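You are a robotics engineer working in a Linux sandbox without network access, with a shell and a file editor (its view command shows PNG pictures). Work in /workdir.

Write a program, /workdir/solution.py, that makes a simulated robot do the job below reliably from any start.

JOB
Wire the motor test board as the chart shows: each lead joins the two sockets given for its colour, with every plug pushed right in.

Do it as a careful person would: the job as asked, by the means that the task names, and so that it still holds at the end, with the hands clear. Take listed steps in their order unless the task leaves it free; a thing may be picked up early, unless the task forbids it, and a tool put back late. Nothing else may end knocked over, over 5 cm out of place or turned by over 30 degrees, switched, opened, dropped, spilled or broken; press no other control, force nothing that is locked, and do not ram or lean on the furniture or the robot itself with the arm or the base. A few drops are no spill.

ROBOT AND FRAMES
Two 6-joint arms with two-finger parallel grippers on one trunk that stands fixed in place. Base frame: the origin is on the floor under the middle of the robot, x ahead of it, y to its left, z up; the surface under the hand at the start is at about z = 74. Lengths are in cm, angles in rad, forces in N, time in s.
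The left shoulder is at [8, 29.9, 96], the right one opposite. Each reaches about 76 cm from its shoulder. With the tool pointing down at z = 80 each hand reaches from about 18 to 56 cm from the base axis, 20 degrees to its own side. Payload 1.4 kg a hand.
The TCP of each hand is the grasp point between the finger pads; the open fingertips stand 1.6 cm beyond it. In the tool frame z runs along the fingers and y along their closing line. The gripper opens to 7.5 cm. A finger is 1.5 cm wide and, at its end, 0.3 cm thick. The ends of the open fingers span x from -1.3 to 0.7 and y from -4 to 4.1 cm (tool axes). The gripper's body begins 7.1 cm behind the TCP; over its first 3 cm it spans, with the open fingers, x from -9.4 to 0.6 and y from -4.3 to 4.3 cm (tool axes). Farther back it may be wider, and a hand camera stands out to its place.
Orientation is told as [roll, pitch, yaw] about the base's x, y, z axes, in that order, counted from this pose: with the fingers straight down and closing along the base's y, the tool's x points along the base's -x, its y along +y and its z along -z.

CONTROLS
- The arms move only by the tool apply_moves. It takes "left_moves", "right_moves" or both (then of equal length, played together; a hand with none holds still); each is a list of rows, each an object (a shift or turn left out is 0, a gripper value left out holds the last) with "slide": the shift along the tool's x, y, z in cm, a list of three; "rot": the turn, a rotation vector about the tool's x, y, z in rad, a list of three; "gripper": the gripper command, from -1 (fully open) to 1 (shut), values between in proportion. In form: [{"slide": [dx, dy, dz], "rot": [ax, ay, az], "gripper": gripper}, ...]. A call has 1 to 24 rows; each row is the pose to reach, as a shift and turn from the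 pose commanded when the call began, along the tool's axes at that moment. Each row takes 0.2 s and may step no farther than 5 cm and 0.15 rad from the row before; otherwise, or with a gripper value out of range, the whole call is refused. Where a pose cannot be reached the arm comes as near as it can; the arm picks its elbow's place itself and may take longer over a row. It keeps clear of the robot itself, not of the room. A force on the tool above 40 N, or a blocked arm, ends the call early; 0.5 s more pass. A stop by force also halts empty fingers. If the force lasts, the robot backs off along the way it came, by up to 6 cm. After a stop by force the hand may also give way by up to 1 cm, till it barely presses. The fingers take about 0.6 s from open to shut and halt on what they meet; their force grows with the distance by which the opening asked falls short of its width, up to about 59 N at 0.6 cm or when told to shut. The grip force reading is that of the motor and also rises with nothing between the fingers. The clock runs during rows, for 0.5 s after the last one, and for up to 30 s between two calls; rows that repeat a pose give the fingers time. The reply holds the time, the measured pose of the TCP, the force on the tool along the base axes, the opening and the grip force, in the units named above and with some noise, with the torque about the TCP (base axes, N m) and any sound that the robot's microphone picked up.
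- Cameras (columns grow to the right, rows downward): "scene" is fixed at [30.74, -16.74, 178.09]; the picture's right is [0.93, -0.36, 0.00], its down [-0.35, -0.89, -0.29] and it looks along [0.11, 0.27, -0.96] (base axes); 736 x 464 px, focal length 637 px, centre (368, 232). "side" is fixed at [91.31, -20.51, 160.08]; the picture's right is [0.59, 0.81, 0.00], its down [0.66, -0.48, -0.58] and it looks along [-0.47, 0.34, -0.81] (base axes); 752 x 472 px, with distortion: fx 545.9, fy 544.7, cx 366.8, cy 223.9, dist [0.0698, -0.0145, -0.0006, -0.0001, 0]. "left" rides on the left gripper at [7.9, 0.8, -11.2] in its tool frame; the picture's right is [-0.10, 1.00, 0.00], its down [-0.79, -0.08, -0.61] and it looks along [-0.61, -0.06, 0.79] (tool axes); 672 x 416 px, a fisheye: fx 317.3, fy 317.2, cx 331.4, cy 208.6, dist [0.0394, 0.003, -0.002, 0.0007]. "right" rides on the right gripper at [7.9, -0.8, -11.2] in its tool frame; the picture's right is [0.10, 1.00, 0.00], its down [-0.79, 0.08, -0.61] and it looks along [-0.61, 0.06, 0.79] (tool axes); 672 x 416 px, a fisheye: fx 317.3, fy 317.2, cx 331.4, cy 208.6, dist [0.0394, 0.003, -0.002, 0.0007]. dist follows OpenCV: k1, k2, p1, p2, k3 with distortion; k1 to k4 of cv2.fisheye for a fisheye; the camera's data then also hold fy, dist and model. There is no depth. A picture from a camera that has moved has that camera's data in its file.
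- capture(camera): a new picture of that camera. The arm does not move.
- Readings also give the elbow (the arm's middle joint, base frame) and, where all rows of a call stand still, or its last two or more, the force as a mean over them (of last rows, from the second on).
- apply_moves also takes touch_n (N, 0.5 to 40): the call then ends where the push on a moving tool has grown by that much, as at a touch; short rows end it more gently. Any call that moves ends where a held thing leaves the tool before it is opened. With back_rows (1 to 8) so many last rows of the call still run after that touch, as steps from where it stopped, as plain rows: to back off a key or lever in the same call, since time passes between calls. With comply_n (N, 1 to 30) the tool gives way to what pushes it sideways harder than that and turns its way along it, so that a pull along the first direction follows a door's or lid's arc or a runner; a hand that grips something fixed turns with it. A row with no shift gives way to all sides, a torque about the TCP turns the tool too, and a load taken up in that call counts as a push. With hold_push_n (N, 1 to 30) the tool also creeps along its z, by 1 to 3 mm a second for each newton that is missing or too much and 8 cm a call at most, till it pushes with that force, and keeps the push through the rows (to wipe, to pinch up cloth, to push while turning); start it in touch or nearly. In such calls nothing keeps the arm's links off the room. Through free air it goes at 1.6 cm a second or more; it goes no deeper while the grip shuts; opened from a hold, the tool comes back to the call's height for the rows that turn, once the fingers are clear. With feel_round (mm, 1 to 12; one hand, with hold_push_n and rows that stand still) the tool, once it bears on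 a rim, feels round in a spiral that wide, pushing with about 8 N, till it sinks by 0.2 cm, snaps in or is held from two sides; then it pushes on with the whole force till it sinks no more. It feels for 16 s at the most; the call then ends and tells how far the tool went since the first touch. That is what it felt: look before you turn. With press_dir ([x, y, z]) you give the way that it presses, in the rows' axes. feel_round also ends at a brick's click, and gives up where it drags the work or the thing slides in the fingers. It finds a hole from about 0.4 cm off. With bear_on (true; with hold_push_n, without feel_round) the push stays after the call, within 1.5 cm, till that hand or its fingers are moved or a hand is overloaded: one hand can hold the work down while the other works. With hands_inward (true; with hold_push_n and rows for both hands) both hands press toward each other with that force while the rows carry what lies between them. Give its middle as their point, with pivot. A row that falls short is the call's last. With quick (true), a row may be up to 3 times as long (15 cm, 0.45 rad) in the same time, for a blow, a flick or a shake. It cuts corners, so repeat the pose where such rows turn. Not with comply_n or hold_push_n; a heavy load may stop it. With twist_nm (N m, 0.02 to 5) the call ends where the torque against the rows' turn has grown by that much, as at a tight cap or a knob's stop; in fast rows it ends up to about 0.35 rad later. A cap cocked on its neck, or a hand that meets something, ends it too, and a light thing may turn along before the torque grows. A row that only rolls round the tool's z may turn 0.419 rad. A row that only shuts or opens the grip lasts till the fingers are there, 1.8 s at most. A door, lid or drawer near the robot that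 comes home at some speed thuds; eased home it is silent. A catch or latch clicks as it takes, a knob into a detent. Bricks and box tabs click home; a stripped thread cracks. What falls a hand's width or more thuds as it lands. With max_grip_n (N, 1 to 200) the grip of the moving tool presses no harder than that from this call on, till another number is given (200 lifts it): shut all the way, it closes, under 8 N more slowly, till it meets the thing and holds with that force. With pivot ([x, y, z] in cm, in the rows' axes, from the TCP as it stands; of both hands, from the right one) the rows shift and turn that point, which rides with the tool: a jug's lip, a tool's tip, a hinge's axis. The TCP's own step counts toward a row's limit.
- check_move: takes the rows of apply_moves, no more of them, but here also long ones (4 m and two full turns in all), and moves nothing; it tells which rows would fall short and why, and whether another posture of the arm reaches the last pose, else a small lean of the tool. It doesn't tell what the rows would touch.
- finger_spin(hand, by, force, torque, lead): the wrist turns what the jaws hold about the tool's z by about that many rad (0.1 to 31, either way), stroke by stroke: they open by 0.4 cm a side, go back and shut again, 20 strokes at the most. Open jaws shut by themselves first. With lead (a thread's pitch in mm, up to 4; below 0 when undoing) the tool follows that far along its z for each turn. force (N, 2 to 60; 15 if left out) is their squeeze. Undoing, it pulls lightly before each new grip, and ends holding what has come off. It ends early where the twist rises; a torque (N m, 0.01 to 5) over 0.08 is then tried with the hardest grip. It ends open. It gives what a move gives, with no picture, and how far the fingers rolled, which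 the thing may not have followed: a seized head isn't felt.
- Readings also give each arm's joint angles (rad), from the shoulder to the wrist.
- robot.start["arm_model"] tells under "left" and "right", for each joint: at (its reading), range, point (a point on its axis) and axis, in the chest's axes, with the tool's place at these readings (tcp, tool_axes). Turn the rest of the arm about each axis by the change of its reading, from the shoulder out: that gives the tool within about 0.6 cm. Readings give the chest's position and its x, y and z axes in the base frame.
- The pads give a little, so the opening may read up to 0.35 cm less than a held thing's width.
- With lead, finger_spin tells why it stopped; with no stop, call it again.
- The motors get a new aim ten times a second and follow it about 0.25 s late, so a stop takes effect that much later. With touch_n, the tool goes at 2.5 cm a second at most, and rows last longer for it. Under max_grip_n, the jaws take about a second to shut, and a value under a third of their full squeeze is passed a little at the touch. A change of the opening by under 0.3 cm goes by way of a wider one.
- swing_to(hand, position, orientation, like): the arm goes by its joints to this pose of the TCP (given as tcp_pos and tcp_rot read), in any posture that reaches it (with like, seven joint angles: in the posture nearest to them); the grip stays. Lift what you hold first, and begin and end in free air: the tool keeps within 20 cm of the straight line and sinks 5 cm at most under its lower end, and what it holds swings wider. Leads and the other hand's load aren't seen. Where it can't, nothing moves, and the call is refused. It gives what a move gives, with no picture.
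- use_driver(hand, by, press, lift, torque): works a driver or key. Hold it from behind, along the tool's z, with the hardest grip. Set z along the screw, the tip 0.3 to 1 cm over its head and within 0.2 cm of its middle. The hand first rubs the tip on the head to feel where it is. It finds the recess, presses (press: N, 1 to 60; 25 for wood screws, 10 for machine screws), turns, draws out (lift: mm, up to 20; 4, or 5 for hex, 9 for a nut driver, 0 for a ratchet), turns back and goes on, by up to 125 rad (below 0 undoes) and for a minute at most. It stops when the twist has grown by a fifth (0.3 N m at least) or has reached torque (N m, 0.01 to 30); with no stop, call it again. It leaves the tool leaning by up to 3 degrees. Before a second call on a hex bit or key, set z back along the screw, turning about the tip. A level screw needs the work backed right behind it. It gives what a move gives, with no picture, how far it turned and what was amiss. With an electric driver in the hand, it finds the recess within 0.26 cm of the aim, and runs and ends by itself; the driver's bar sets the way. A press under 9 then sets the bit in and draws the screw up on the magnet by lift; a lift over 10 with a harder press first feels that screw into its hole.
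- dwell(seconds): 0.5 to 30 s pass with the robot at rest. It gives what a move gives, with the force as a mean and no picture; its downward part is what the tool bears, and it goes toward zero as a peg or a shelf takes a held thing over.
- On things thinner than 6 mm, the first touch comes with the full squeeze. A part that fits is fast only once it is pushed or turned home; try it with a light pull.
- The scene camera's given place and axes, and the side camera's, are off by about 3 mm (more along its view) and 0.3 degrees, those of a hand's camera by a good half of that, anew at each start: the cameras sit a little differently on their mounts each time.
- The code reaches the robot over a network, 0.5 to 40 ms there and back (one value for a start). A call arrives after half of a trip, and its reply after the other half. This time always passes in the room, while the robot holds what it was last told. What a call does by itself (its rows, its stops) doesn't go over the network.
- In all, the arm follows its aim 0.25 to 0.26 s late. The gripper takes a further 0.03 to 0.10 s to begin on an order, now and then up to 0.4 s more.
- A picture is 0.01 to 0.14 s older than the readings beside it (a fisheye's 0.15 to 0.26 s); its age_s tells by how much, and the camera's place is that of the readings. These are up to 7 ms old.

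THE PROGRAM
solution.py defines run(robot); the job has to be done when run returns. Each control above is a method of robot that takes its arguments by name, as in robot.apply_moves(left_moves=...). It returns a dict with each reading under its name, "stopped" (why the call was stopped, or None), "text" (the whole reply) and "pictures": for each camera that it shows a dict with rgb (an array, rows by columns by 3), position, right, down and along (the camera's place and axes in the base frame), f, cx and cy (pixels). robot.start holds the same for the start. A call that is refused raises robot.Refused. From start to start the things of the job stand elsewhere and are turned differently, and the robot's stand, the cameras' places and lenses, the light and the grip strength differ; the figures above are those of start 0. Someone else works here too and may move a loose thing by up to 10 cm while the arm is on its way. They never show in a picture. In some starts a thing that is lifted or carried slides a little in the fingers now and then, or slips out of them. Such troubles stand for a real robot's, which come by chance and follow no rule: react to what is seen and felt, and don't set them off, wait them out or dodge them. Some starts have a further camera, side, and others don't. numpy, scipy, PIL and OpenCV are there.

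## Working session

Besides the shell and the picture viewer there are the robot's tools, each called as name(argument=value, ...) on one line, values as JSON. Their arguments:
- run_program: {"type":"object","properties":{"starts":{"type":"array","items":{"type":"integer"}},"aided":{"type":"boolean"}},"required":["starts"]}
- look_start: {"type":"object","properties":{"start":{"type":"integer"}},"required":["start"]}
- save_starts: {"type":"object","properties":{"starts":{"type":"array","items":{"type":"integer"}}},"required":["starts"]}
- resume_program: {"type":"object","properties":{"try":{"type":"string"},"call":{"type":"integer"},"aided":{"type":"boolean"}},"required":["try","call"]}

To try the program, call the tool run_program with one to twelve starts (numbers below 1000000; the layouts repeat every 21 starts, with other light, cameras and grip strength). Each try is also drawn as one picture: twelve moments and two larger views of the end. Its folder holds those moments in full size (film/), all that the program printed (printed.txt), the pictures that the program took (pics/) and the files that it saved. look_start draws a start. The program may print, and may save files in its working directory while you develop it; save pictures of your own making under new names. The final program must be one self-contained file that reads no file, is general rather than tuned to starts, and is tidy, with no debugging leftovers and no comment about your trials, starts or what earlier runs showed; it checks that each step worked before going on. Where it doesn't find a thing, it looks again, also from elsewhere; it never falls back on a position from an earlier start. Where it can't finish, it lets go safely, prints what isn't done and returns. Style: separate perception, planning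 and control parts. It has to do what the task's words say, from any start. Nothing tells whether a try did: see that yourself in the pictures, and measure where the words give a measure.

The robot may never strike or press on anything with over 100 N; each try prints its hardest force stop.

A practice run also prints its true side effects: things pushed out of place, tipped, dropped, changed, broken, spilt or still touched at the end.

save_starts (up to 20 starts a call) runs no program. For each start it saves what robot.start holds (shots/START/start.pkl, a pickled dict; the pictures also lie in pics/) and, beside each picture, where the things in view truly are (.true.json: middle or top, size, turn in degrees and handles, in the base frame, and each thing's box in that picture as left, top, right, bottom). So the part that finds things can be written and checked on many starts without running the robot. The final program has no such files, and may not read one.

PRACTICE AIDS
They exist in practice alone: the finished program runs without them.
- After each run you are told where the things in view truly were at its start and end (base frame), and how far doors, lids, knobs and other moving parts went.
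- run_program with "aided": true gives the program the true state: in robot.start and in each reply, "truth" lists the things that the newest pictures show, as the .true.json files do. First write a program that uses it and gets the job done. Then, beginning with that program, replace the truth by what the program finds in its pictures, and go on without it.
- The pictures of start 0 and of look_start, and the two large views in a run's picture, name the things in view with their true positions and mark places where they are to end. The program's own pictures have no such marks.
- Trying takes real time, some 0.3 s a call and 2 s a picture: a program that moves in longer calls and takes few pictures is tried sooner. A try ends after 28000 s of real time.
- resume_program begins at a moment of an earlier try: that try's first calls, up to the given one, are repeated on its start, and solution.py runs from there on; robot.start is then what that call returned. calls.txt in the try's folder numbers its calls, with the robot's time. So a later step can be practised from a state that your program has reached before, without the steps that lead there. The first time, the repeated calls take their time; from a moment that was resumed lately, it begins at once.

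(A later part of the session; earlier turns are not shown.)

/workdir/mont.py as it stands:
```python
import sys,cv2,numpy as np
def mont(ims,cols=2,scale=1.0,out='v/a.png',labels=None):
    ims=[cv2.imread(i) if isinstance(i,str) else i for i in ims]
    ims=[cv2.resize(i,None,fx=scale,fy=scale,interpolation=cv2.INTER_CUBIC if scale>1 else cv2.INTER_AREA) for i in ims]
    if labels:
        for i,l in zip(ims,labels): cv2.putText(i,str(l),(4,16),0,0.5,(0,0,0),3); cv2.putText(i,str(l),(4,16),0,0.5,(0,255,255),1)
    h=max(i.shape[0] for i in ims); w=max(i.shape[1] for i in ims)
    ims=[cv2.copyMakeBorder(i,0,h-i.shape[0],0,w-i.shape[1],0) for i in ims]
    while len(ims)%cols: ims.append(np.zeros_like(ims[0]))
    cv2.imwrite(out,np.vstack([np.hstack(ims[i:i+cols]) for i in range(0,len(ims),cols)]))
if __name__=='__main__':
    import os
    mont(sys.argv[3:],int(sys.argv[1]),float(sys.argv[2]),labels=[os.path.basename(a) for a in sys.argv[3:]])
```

```bash
cd /workdir; ls; ls src runs; wc -l src/* *.py parts/*; cat src/10_geometry.py
```

```text
__pycache__
dev.py
devbot.py
lastpics.py
m1.py
m2.py
m3.py
m4.py
m5.py
mont.py
parts
pics
runs
shots
solution.py
src
start0
tab.py
tmpl.png
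v
runs:
003_start0
004_start0
005_start0
006_start0
007_start0
008_start0
009_start0
010_start0
011_start0
012_start0

src:
10_geometry.py
20_view.py
30_kinematics.py
50_control.py
  145 src/10_geometry.py
   57 src/20_view.py
  111 src/30_kinematics.py
  115 src/50_control.py
   77 dev.py
   79 devbot.py
    7 lastpics.py
   18 m1.py
   16 m2.py
   12 m3.py
   21 m4.py
   15 m5.py
   13 mont.py
   15 solution.py
   12 tab.py
   69 parts/base.py
   45 parts/exp1.py
  827 total
"""Wire the motor test board as its chart shows.

Each plug is taken from the bench with the hand leaning along it, stood upright, measured in the
fingers by both hand cameras, set over its socket by eye and pushed home under force control.
Lengths are in cm, angles in rad, forces in N.
"""
import copy
import itertools
from dataclasses import dataclass

import cv2
import numpy as np
from scipy.optimize import least_squares
from scipy.spatial.transform import Rotation

# ----------------------------------------------------------------------------------------------
# Geometry
# ----------------------------------------------------------------------------------------------

AHEAD, LEFT, UP = np.eye(3)
TOOL_DOWN = np.diag([-1.0, 1.0, -1.0])
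HANDS = ("left", "right")
SIDE = {"left": 1.0, "right": -1.0}
OTHER = {"left": "right", "right": "left"}
DEG = np.pi / 180


def norm(v):
    return np.linalg.norm(v, axis=-1)


def unit(v):
    v = np.asarray(v, float)
    return v / (norm(v)[..., None] + 1e-12)


def cross(a, b):
    a, b = np.asarray(a), np.asarray(b)
    return a[..., [1, 2, 0]] * b[..., [2, 0, 1]] - a[..., [2, 0, 1]] * b[..., [1, 2, 0]]


def turn(v):
    """Rotation matrix of a rotation vector."""
    return cv2.Rodrigues(np.asarray(v, float))[0]


def turn_of(R):
    """Rotation vector of a rotation matrix."""
    return Rotation.from_matrix(R).as_rotvec()


def heading(angle):
    return np.array([np.cos(angle), np.sin(angle), 0.0])


def orthonormal(M):
    u, _, vt = np.linalg.svd(np.asarray(M, float))
    return u @ vt


class Pose:
    """A frame: its origin p and its axes, the columns of R."""

    def __init__(self, p, R):
        self.p, self.R = np.asarray(p, float), np.asarray(R, float)

    def __mul__(self, other):
        return Pose(self.p + self.R @ other.p, self.R @ other.R)

    def inv(self):
        return Pose(-self.R.T @ self.p, self.R.T)

    def out(self, points):
        """Points of this frame, told in the outer one."""
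        return np.asarray(points, float) @ self.R.T + self.p

    def into(self, points):
        """Points of the outer frame, told in this one."""
        return (np.asarray(points, float) - self.p) @ self.R

    def shifted(self, d):
        return Pose(self.p + d, self.R)

    def moved(self, twist):
        """Shifted by twist[:3] and turned about its own origin by twist[3:] (outer axes)."""
        return Pose(self.p + twist[:3], turn(twist[3:]) @ self.R)

    def twist_to(self, other):
        return np.r_[other.p - self.p, turn_of(other.R @ self.R.T)]


def box_distance(points, low, high):
    """Signed distance of points from a box."""
    d = np.maximum(np.asarray(low) - points, points - np.asarray(high))
    return norm(np.maximum(d, 0)) + np.minimum(d.max(axis=-1), 0)


# ----------------------------------------------------------------------------------------------
# The shapes of the things
# ----------------------------------------------------------------------------------------------

# Board frame: origin in the middle of the row of sockets, x to the back, y to the left, z up.
MODULES = ("FUSE", "BATTERY", "SWITCH", "MOTOR", "METER")
TERMINALS = (("IN", "OUT"), ("+", "-"), ("IN", "OUT"), ("+", "-"), ("+", "-"))
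MODULE_PITCH, SOCKET_GAP, PANEL_HEIGHT = 9.6, 4.2, 4.0
BENCH_Z = 74.0
SOCKET_NAMES = [f"{m} {t}" for m, pair in zip(MODULES, TERMINALS) for t in pair]
SOCKETS = np.array([[0, (2 - k) * MODULE_PITCH + s * SOCKET_GAP / 2, 0]
                    for k in range(5) for s in (1, -1)])
BOARD_SOLIDS = (
    ((-4.3, -24.7, -9), (10.3, 24.7, -2.8)),  # base plate
    ((-3.0, -23.5, -9), (9.0, 23.5, 0.0)),  # modules
    ((3.5, -23.0, -9), (9.0, 23.0, 2.5)),  # fuse, battery holder, lever, dial
    ((3.5, -13.5, -9), (9.0, -6.0, 4.5)),  # motor
    ((17.0, -40.0, -9), (50.0, 40.0, 40.0)),  # chart
)

# Plug frame: origin in the middle of the body, x towards the pin.
BODY_LENGTH, BODY_WIDTH, PIN_LENGTH, SLEEVE_LENGTH = 3.0, 1.2, 1.6, 0.8
PIN_TIP = np.array([BODY_LENGTH / 2 + PIN_LENGTH, 0, 0])
CABLE_LENGTH = 33.0

FULL_OPENING = 7.5
CAMERA_IN_TOOL = np.array([7.9, 0.0, -11.2])
CAMERA_DIP = 52.3 * DEG  # of its view, under the level, with the tool straight down
# Cuts through a finger: tool z, least x, greatest x, thickness.
FINGER_CUTS = np.array([[1.5, -0.5, 0.7, 0.3], [0.0, -1.8, 0.7, 0.7], [-2.0, -3.5, 0.7, 1.5],
                        [-3.7, -5.0, 0.7, 2.3], [-4.9, -7.0, 0.7, 2.8], [-5.6, -9.3, 0.7, 3.0],
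                        [-7.0, -9.4, 0.7, 3.0]])


def finger_points(opening, side):
    """Corners of the cuts through one finger, in the tool frame."""
    return np.array([[x, side * (opening / 2 + y), z] for z, x0, x1, thick in FINGER_CUTS
                     for x in (x0, x1) for y in (0, thick)])


def hand_points(opening):
    """Points on the outside of the fingers, the gripper's body and the camera (tool frame)."""
    body = itertools.product((-9.4, -4.4, 0.7), (-5.0, 0, 5.0), (-7.1, -10.0))
    motor = [(-4.4 + 3.3 * np.cos(a), 3.3 * np.sin(a), z)
             for a in np.arange(6) * np.pi / 3 for z in (-13, -17)]
    camera = CAMERA_IN_TOOL + 2.0 * np.vstack([np.eye(3), -np.eye(3)])
    return np.vstack([finger_points(opening, 1), finger_points(opening, -1), list(body), motor,
                      camera, [(3.0, 0, -12.0)]])
```

```bash
cd /workdir; cat src/20_view.py src/30_kinematics.py src/50_control.py
```

```text
# ----------------------------------------------------------------------------------------------
# Perception: cameras
# ----------------------------------------------------------------------------------------------

class View:
    """A picture with its camera's pose and lens."""

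    def __init__(self, picture):
        axes = np.array([picture["right"], picture["down"], picture["along"]]).T
        self.pose = Pose(picture["position"], orthonormal(axes))
        self.focal = np.array([picture["f"], picture.get("fy", picture["f"])])
        self.centre = np.array([picture["cx"], picture["cy"]])
        self.fisheye = picture.get("model") == "fisheye"
        self.dist = np.array(picture.get("dist", np.zeros(5)), float)
        self.rgb = np.ascontiguousarray(picture["rgb"])
        self.mount = None  # the camera's pose in the tool frame, if it rides on a hand
        self.opening = None

    def at(self, pose):
        view = copy.copy(self)
        view.pose = pose
        return view

    def project(self, points):
        x, y, z = np.moveaxis(self.pose.into(points), -1, 0)
        k = self.dist
        if self.fisheye:
            r = np.hypot(x, y) + 1e-9
            t = np.minimum(np.arctan2(r, z), 1.7)
            s = t * t
            gain = t * (1 + s * (k[0] + s * (k[1] + s * (k[2] + s * k[3])))) / r
            return np.stack([x * gain, y * gain], -1) * self.focal + self.centre
        z = np.maximum(z, 1e-3)
        x, y = x / z, y / z
        s = np.minimum(x * x + y * y, 1.5)
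        gain = 1 + s * (k[0] + s * (k[1] + s * k[4]))
        return np.stack([x * gain + 2 * k[2] * x * y + k[3] * (s + 2 * x * x),
                         y * gain + 2 * k[3] * x * y + k[2] * (s + 2 * y * y)],
                        -1) * self.focal + self.centre

    def rays(self, pixels):
        m = np.asarray(pixels, float).reshape(-1, 1, 2)
        K = np.array([[self.focal[0], 0, self.centre[0]], [0, self.focal[1], self.centre[1]],
                      [0, 0, 1]])
        flat = (cv2.fisheye.undistortPoints if self.fisheye else cv2.undistortPoints)(m, K, self.dist)
        return unit(np.c_[flat[:, 0], np.ones(len(m))]) @ self.pose.R.T

    def on_level(self, pixels, z):
        rays = self.rays(pixels)
        return self.pose.p + rays * ((z - self.pose.p[2]) / rays[:, 2:])

    def sample(self, points, image=None):
        """The picture (or an image of its size) at a two-dimensional array of points."""
        uv = self.project(points).astype(np.float32)
        return cv2.remap(self.rgb if image is None else image, uv, None, cv2.INTER_LINEAR)


# ----------------------------------------------------------------------------------------------
# The arms: kinematics and the error of their readings
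# ----------------------------------------------------------------------------------------------

JOINTS = [0, 1, 3, 4, 5, 6]
JOINT_STIFFNESS = np.array([300.0, 350.0, 300.0, 11.0, 11.0, 10.0])  # N m / rad


class Chain:
    """Forward and inverse kinematics of one arm, as its motors tell them."""

    def __init__(self, model, chest):
        self.rest = np.array(model["at"])[JOINTS]
        self.low, self.high = np.array(model["range"])[JOINTS].T
        self.points = chest.out(np.array(model["point"])[JOINTS])
        self.axes = unit(np.array(model["axis"])[JOINTS]) @ chest.R.T
        self.tool = chest * Pose(model["tcp"], orthonormal(np.array(model["tool_axes"]).T))

    def frames(self, q):
        """The tool's pose, and a point and the axis of each joint."""
        R, t = np.eye(3), np.zeros(3)
        points, axes = np.empty((6, 3)), np.empty((6, 3))
        for j in range(6):
            points[j], axes[j] = R @ self.points[j] + t, R @ self.axes[j]
            step = turn(self.axes[j] * (q[j] - self.rest[j]))
            t = t + R @ (self.points[j] - step @ self.points[j])
            R = R @ step
        return Pose(t, R) * self.tool, points, axes

    def forward(self, q):
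        return self.frames(q)[0]

    def jacobian(self, q, point=np.zeros(3)):
        """Of a point given in the tool frame."""
        tool, points, axes = self.frames(q)
        return np.vstack([cross(axes, tool.out(point) - points).T, axes.T])

    def inverse(self, goal, q, margin=0.0):
        """Joint angles near q that reach the goal, and by how much they miss it."""
        q, weight = np.array(q, float), np.array([1, 1, 1, 20, 20, 20])
        for _ in range(40):
            tool, points, axes = self.frames(q)
            error = np.r_[goal.p - tool.p, cv2.Rodrigues(goal.R @ tool.R.T)[0].ravel()] * weight
            if norm(error) < 0.004:
                break
            J = np.vstack([cross(axes, tool.p - points).T, 20 * axes.T])
            step = np.linalg.solve(J.T @ J + 0.5 * np.eye(6), J.T @ error)
            new = np.clip(q + step * min(1, 0.5 / np.abs(step).max()),
                          self.low + margin, self.high - margin)
            if np.abs(new - q).max() < 1e-5:
                break
            q = new
        return q, norm(error)

    def posture(self, goal, margin=0.08):
        """Elbow-up joint angles for the goal, clear of the joints' ends, or None."""
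        wrist = goal.out([-4.4, 0, -18]) - self.points[0]
        q = np.array([np.arctan2(wrist[1], wrist[0]) * self.axes[0, 2], 0.6, 1.5, 0.6, 1.57, 0.0])
        tool, _, axes = self.frames(q)
        q[5] = np.clip(turn_of(goal.R @ tool.R.T) @ axes[5], -1.9, 1.9)
        q, miss = self.inverse(goal, q, margin)
        return q if miss < 0.05 and q[2] > 0.45 else None

    def skeleton(self, q):
        """Balls (centres, radii) that hold the arm and its hand."""
        tool, points, _ = self.frames(q)
        links = [a + (b - a) * t for a, b in ((points[1], points[2]), (points[2], points[3]))
                 for t in (0.25, 0.5, 0.75, 1.0)]
        hand = tool.out([(-4.4, 0, -15), (-4.4, 0, -8), (-1, 0, -2), (3, 0, -12), CAMERA_IN_TOOL])
        return np.vstack([links, points[4], hand]), np.array([5.0] * 9 + [4.5, 7, 4, 2, 2.5])


class Calibration:
    """Learns from looks at the board where a tool truly is for given motor readings."""

    NOISE = np.array([0.15] * 3 + [0.006] * 3)

    def __init__(self, chain):
        self.chain = chain
        self.spread = np.r_[[0.01] * 3, [0.04] * 3, [0.01] * 2, [0.03] * 3, [0.5] * 3, [0.5] * 3,
                            [0.01] * 3]
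        self.normal = np.diag(self.spread ** -2.0)
        self.evidence = np.zeros(len(self.spread))
        self.weights = np.zeros(len(self.spread))
        self.latest = None

    def _basis(self, q):
        """Tool twists of joint offsets, of sag under gravity, and of base and tool offsets."""
        tool, points, axes = self.chain.frames(q)
        J = np.vstack([cross(axes, tool.p - points).T, axes.T])
        lever = cross(tool.out([-4.0, 0, -10.0]) - points, -UP)
        load = np.einsum("ij,ij->i", lever, axes) / np.array([1, 40, 30, 12, 8, 2])
        offsets = np.zeros((6, 9))
        offsets[:3, :3], offsets[:3, 3:6], offsets[3:, 6:] = np.eye(3), tool.R, tool.R
        return np.hstack([J, (J * load)[:, 1:], offsets])

    def add(self, q, twist):
        A = self._basis(q)
        self.normal += A.T @ (A / self.NOISE[:, None] ** 2)
        self.evidence += A.T @ (twist / self.NOISE ** 2)
        self.weights = np.linalg.solve(self.normal, self.evidence)
        self.latest = (np.array(q), twist - A @ self.weights)

    def twist(self, q):
        """From the pose as read to the true one; the latest look counts fully near its posture."""
        twist = self._basis(q) @ self.weights
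        if self.latest is not None:
            twist = twist + self.latest[1] * np.exp(-(norm(q - self.latest[0]) / 0.6) ** 2)
        return twist


# ----------------------------------------------------------------------------------------------
# Control
# ----------------------------------------------------------------------------------------------

MAX_ROWS = 24


class Trouble(Exception):
    """A step didn't work; the message says what was seen or felt."""


class Arm:
    """The state of one arm: what it reads, what it was told, and where it truly is."""

    def __init__(self, hand, start):
        chest = Pose(start["chest position"], orthonormal(np.array(start["chest axes"]).T))
        self.hand = hand
        self.chain = Chain(start["arm_model"][hand], chest)
        self.calibration = Calibration(self.chain)
        self.update(start)
        self.command = self.read

    def update(self, reply):
        def reading(name):
            return np.array(reply[f"{self.hand}_{name}"], float)
        self.read = Pose(reading("tcp_pos"),
                         Rotation.from_euler("xyz", reading("tcp_rot")).as_matrix() @ TOOL_DOWN)
        self.q = reading("joint angles")[JOINTS]
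        self.opening = float(reading("opening"))
        self.force = reading("mean force" if f"{self.hand}_mean force" in reply else "force")

    @property
    def pose(self):
        return self.read.moved(self.calibration.twist(self.q))

    def as_read(self, goal, q):
        """The reading and the joint angles (near q) at which the tool truly is at the goal."""
        for _ in range(2):
            read = goal.moved(-self.calibration.twist(q))
            q, miss = self.chain.inverse(read, q)
        return read, q, miss

    def pushing(self, read, point, force):
        """The command under which the soft joints rest at this reading while a point of the tool
        pushes with this force."""
        q, _ = self.chain.inverse(read, self.q)
        torque = self.chain.jacobian(q, point)[:3].T @ force / 100
        return read.moved(self.chain.forward(q).twist_to(
            self.chain.forward(q + torque / JOINT_STIFFNESS)))


def steps_between(a, b, stride, swing=0.13):
    """Poses from a (left out) to b that lie no more than a stride and a swing apart."""
    twist = a.twist_to(b)
    n = int(max(norm(twist[:3]) / stride, norm(twist[3:]) / swing)) + 1
    return [a.moved(twist * (i + 1) / n) for i in range(n)]


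class Rig:
    """Both arms and the cameras."""

    def __init__(self, robot):
        self.robot = robot
        self.arms = {hand: Arm(hand, robot.start) for hand in HANDS}
        self.reply = robot.start

    def play(self, tracks, grips=None, rest=0, **options):
        """Command the hands through poses, a row each; returns what was heard on the way."""
        grips, heard = grips or {}, ""
        tracks = {hand: list(tracks.get(hand, [])) or [self.arms[hand].command]
                  for hand in {*tracks, *grips}}
        length = max(map(len, tracks.values())) + rest
        for first in range(0, length, MAX_ROWS):
            rows = range(first, min(first + MAX_ROWS, length))
            parts = {hand: [track[min(i, len(track) - 1)] for i in rows]
                     for hand, track in tracks.items()}
            moves = {f"{hand}_moves": self._rows(hand, part, grips.get(hand))
                     for hand, part in parts.items()}
            self.reply = self.robot.apply_moves(**moves, **options)
            heard += str(self.reply.get("heard", ""))
            for arm in self.arms.values():
                arm.update(self.reply)
            for hand, part in parts.items():
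                self.arms[hand].command = part[-1]
            if self.reply["stopped"] or "out of reach" in self.reply["text"]:
                for hand in parts:
                    self.arms[hand].command = self.arms[hand].read
                print(self.reply["text"])  #DEV
                raise Trouble(f"a move ended early ({self.reply['stopped'] or 'out of reach'})")
        return heard

    def _rows(self, hand, poses, opening):
        origin, rows = self.arms[hand].command.inv(), []
        for pose in poses:
            step = origin * pose
            rows.append({"slide": step.p.tolist(), "rot": turn_of(step.R).tolist()})
            if opening is not None:
                rows[-1]["gripper"] = float(np.clip(1 - 2 * opening / FULL_OPENING, -1, 1))
        return rows

    def nudge(self, hand, goal, stride=1.0, opening=None, rest=0):
        """A short straight move by as much as the tool truly lacks to the goal."""
        arm = self.arms[hand]
        read = arm.as_read(goal, arm.q)[0]
        command = arm.command.moved(arm.read.twist_to(read))
        grips = None if opening is None else {hand: opening}
        self.play({hand: steps_between(arm.command, command, stride)}, grips, rest)

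    def grip(self, hand, opening):
        self.play({}, {hand: opening}, rest=1)

    def picture(self, camera):
        return View(self.robot.capture(camera=camera)["pictures"][camera])
```

```bash
cd /workdir; cat dev.py devbot.py; cat solution.py
```

```text
exec(open('/workdir/parts/base.py').read())
import copy, json, glob
from mont import mont
ZT=78.0; RES=0.04
TX0,TX1,TY0,TY1=-4.0,6.0,-25.0,25.0
SOCK=np.array([[0,(2-k)*9.6+s*2.1,0] for k in range(5) for s in (1,-1)])
def b2w(B,P): # B=(x,y,yaw,z)
    return np.asarray(P,float)@rv([0,0,B[2]]).T+[B[0],B[1],B[3]]
def grid(res=RES):
    X,Y=np.meshgrid(np.arange(TX1,TX0,-res),np.arange(TY1,TY0,-res),indexing='ij')
    return np.stack([X,Y,0*X],-1)
G=grid()
def rect(c,B,G=G):
    uv=c.proj(b2w(B,G)).astype(np.float32)
    return cv2.remap(c.rgb,uv[...,0],uv[...,1],cv2.INTER_CUBIC)
def feat(im,s=12):
    g=np.log(im.astype(np.float32)+25); return g-cv2.GaussianBlur(g,(0,0),s)
def px(p): return np.array([(TY1-p[1])/RES,(TX1-p[0])/RES])
PATCH=[(s[0],s[1],1.0,1.0) for s in SOCK]+[(-1.8,s[1],0.85,1.5) for s in SOCK]+[(2.8,(2-k)*9.6+d,0.9,1.3) for k in range(5) for d in (2.2,0,-2.2)]
def match(c,B,T,rad):
    O=feat(cv2.copyMakeBorder(rect(c,B,GG),0,0,0,0,0)); out=[]
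    r=int(rad/RES)
    for (x,y,hx,hy) in PATCH:
        u,v=np.round(px((x,y))).astype(int); a,b=int(hy/RES),int(hx/RES)
        t=T[v-b:v+b+1,u-a:u+a+1]; w=O[v-b-r+PAD:v+b+1+r+PAD,u-a-r+PAD:u+a+1+r+PAD]
        m=cv2.matchTemplate(w,t,cv2.TM_CCOEFF_NORMED); _,s,_,l=cv2.minMaxLoc(m)
        if not(0<l[0]<2*r and 0<l[1]<2*r): continue
        f=lambda a,b,c:0.5*(a-c)/(a-2*b+c-1e-9)
        du=l[0]-r+f(*m[l[1],l[0]-1:l[0]+2]); dv=l[1]-r+f(*m[l[1]-1:l[1]+2,l[0]])
        out.append(([x,y,0],c.proj(b2w(B,[x-dv*RES,y-du*RES,0])),s))
    return out
PAD=90
_X,_Y=np.meshgrid(TX1+PAD*RES-RES*np.arange(G.shape[0]+2*PAD),TY1+PAD*RES-RES*np.arange(G.shape[1]+2*PAD),indexing='ij'); GG=np.stack([_X,_Y,0*_X],-1)
def moved(c,x):
    d=copy.copy(c); d.p=c.p+x[:3]; d.R=rv(x[3:])@c.R; return d
def coarse(c,B,T,rad=3.4,angs=(0,)):
    best=None
    for a in angs:
        B2=np.array(B)+[0,0,a,0]
        O=cv2.resize(feat(rect(c,B2,GG),20),None,fx=.25,fy=.25,interpolation=cv2.INTER_AREA); t=cv2.resize(T[50:225],None,fx=.25,fy=.25,interpolation=cv2.INTER_AREA)
        m=cv2.matchTemplate(O,t,cv2.TM_CCOEFF_NORMED); _,s,_,l=cv2.minMaxLoc(m)
        if best is None or s>best[0]: best=(s,a,-(l[1]*4-50-PAD)*RES,-(l[0]*4-PAD)*RES)
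    s,a,dx,dy=best; B2=np.array(B)+[0,0,a,0]; B2[:2]=b2w(B2,[dx,dy,0])[:2]
    return B2,s
def fitcam(c,B,T,rads=(3.0,1.0,0.5,0.3),thr=0.6):
    c0=c; x=np.zeros(6); n=0; rms=9
    rng=np.random.default_rng(0)
    for it,rad in enumerate(rads):
        M=[m for m in match(c,B,T,rad) if m[2]>thr]
        if len(M)<5: return None,0,9
        P=b2w(B,[m[0] for m in M]); U=np.array([m[1] for m in M])
        if it==0:
            D=c.onz(U,B[3])-P; k=np.argmax([(np.linalg.norm(D-d,axis=1)<0.8).sum() for d in D]); ok=np.linalg.norm(D-D[k],axis=1)<1.0
            P,U=P[ok],U[ok]
        w=(1,1)[0]
        f=lambda x:np.r_[(moved(c0,x).proj(P)-U).ravel(),x[:3]*(0.5 if it==0 else .02),x[3:]*(10 if it==0 else .5)]
        x=least_squares(f,x,loss='soft_l1' if it<2 else 'cauchy',f_scale=0.5).x; c=moved(c0,x)
        e=np.linalg.norm(c.proj(P)-U,axis=1); n=(e<1).sum(); rms=np.sqrt(np.mean(e[e<1]**2)) if n else 9
    return c,n,rms
def fitboard(c,B,T,free_z=False):
    for rad in (1.0,0.4):
        M=[m for m in match(c,B,T,rad) if m[2]>0.6]
        if len(M)<8: return None,0
        P=np.array([m[0] for m in M]); U=np.array([m[1] for m in M])
        f=lambda b:(c.proj(b2w(np.r_[b[:3],b[3] if free_z else ZT],P))-U).ravel()
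        B=least_squares(f,B,loss='cauchy',f_scale=0.5).x
    return B,len(M)
def loadT(): return feat(cv2.imread('/workdir/tmpl.png')[...,::-1])
def findboard(c,T):
    best=None
    for a in np.radians(np.arange(-10,10.1,2)):
        X,Y=np.meshgrid(np.arange(70,34,-.16),np.arange(50,-50,-.16),indexing='ij')
        O=feat(rect(c,(0,0,a,ZT),np.stack([X,Y,0*X],-1)),3); t=cv2.resize(T[50:225],None,fx=.25,fy=.25,interpolation=cv2.INTER_AREA)
        m=cv2.matchTemplate(O,t,cv2.TM_CCOEFF_NORMED); _,s,_,l=cv2.minMaxLoc(m)
        if best is None or s>best[0]:
            p=b2w((0,0,a,ZT),[70-l[1]*.16-(TX1-50*RES),50-l[0]*.16-TY1,0]); best=(s,np.array([p[0],p[1],a,ZT]))
    return best
import sys; sys.path.insert(0,'/workdir')
from dev import *
LOG=[]
UP=np.array([0,0,1.])
class Bot:
    def __init__(s,robot,B,start=0):
        s.r=robot; s.last=robot.start; s.T=loadT(); s.B=B
        am=pickle.load(open(f'/workdir/shots/{start}/start.pkl','rb'))['arm_model']
        s.kin={h:Kin(am[h]) for h in am}
        s.corr={h:(np.zeros(3),np.eye(3)) for h in am}
    def raw(s,h): return np.array(s.last[h+'_tcp_pos']), rpy_to_R(s.last[h+'_tcp_rot'])
    def pose(s,h):
        p,R=s.raw(h); dp,D=s.corr[h]; return p+dp,D@R
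    def call(s,name,**kw):
        t=time.time(); r=getattr(s.r,name)(**kw)
        if 'left_tcp_pos' in r: s.last=r
        LOG.append((name,kw,r))
        extra=[l for l in r['text'].split('\n') if not l.startswith(('left_','right_','time','chest','left joints a','right joints a','taken'))]
        print(len(LOG),name,'dt %.1f'%(time.time()-t),'t',r.get('time'),r.get('stopped') or '',extra or '')
        return r
    def goto(s,h,p,R=None,grip=None,step=3.0,astep=0.12,hold=1,**kw):
        if R is None: R=s.pose(h)[1]
        q,e=s.kin[h].ik(p-s.corr[h][0],s.corr[h][1].T@R,s.last[h+'_joint angles'])
        if e>0.05: print('   UNREACHABLE',p,q,e)
        for _ in range(5):
            p0,Rc=s.pose(h); d=Rc.T@(p-p0); w=lg(Rc.T@R)
            n=max(1,int(np.ceil(max(np.linalg.norm(d)/step,np.linalg.norm(w)/astep))))
            m=min(n,24-hold)
            rows=[dict(slide=list(map(float,d*(i+1)/n)),rot=list(map(float,w*(i+1)/n))) for i in range(m)]
            if grip is not None:
                for r in rows: r['gripper']=grip
            rows+= [rows[-1]]*hold
            r=s.call('apply_moves',**{h+'_moves':rows},**kw)
            if m==n or r['stopped']: break
        p0,Rc=s.pose(h); print('   at',p0,'err',p0-p,np.degrees(lg(Rc@R.T)),'F',s.last[h+'_force'],'open',s.last[h+'_opening'],'q',s.last[h+'_joint angles'])
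    def grip(s,h,g,n=4,**kw):
        s.call('apply_moves',**{h+'_moves':[dict(gripper=g)]*n},**kw); print('   open',s.last[h+'_opening'],s.last[h+'_gripper_force'])
    def cap(s,c):
        r=s.call('capture',camera=c); s.truth=r.get('truth'); return Cam(r['pictures'][c])
    def plugs(s,col=''):
        for t in s.last.get('truth',[]):
            if t['name'].endswith('plug') and t['name'].startswith(col): print('   truth',t['name'],t['centre'],t['yaw'],t['tilt'],t['foot_top_z'])
    def fix(s,h):
        c=s.cap(h); p,R=s.raw(h); dp,D=s.corr[h]
        c1=copy.copy(c); c1.p=p+dp+D@(c.p-p); c1.R=D@c.R
        c2,k,rms=fitcam(c1,s.B,s.T,rads=(2.0,1.0,.5,.3))
        if c2 is None or k<7: print('   no fix'); return c1
        D=c2.R@c.R.T; dp=c2.p+D@(p-c.p)-p; s.corr[h]=(dp,D)
        print('   fix',h,k,round(rms,2),dp,np.degrees(lg(D))); return c2
    def save(s): pickle.dump(LOG,open('log.pkl','wb'))
def opening(w): return float(1-2*w/7.5)
def plugR(a,up,tilt):
    t=np.radians(tilt); return toolR(a*np.sin(t)-up*np.cos(t),a*np.cos(t)+up*np.sin(t))
CAMP=np.array([7.9,0,-11.2])
def lookpose(cam,target,above=12):
    d=unit(target-cam); y=unit(np.cross(UP,d)); pitch=np.arcsin(-d[2])
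    f=np.cross(y,UP); t=np.radians(52.3+above)-pitch
    R=toolR(f*np.sin(t)-UP*np.cos(t),-f*np.cos(t)-UP*np.sin(t))
    return cam-R@CAMP,R
KJ=np.array([300,350,300,11,11,10.])
def track(L,h,am):
    pc=np.array(am[h+'_tcp_pos']); Rc=rpy_to_R(am[h+'_tcp_rot'])
    for n,kw,r in L:
        if h+'_moves' in kw:
            row=kw[h+'_moves'][-1]; pc=pc+Rc@row.get('slide',[0,0,0]); Rc=Rc@rv(row.get('rot',[0,0,0]))
    return pc,Rc
def forcecmd(k,q,p,R,tip,F):
    "commanded pose that makes the tip push with F when the tool stands at p,R"
    qd,_=k.ik(p,R,q); pp,RR,pts,axs=k.fk(qd,True)
    tau=np.cross(axs,(pp+RR@tip-pts)/100)@F
    qc=qd.copy(); qc[k.J]+=tau/KJ
    return k.fk(qc)
def cmdmove(b,h,cur,new,n=2,hold=2,**kw):
    d=cur[1].T@(new[0]-cur[0]); w=lg(cur[1].T@new[1]); n=max(n,int(np.linalg.norm(w)/.1)+1,int(np.linalg.norm(d)/3)+1)
    rows=[dict(slide=list(map(float,d*(i+1)/n)),rot=list(map(float,w*(i+1)/n))) for i in range(n)]
    return b.call('apply_moves',**{h+'_moves':rows+[rows[-1]]*hold},**kw)
def truthplug(b,col,near):
    ts=[t for t in b.last['truth'] if t['name']==col+' plug']
    return min(ts,key=lambda t:np.linalg.norm(np.array(t['centre'])-near))
import sys; sys.path.insert(0,'/workdir')
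from devbot import *
def run(robot):
    b=Bot(robot,np.array([54.5,11.5,0,ZT]))
    try:
        tip=np.array([2.654,0,2.803]); k=b.kin['left']
        am=pickle.load(open('/workdir/shots/0/start.pkl','rb'))
        L=((pickle.load(open('/workdir/runs/006_start0/log.pkl','rb'))[:15]+pickle.load(open('/workdir/runs/009_start0/log.pkl','rb')))[:27]+pickle.load(open('/workdir/runs/011_start0/log.pkl','rb')))[:39]
        cur=track(L,'left',am); p,R=b.raw('left')
        new=(p+0.3*UP,R); cmdmove(b,'left',cur,new); print(b.last['left_force']); b.plugs('green')
        b.grip('left',opening(2.6)); b.plugs('green'); b.cap('left'); b.cap('right')
        p,R=b.pose('left'); b.goto('left',p+[-7,0,3],R); b.cap('left')
        b.goto('left',np.array([42,25,90.]),R)
        b.goto('right',np.array([42,-15,95.]),R0); b.fix('right'); b.cap('scene'); b.cap('side'); b.plugs('green')
    finally: b.save()
```

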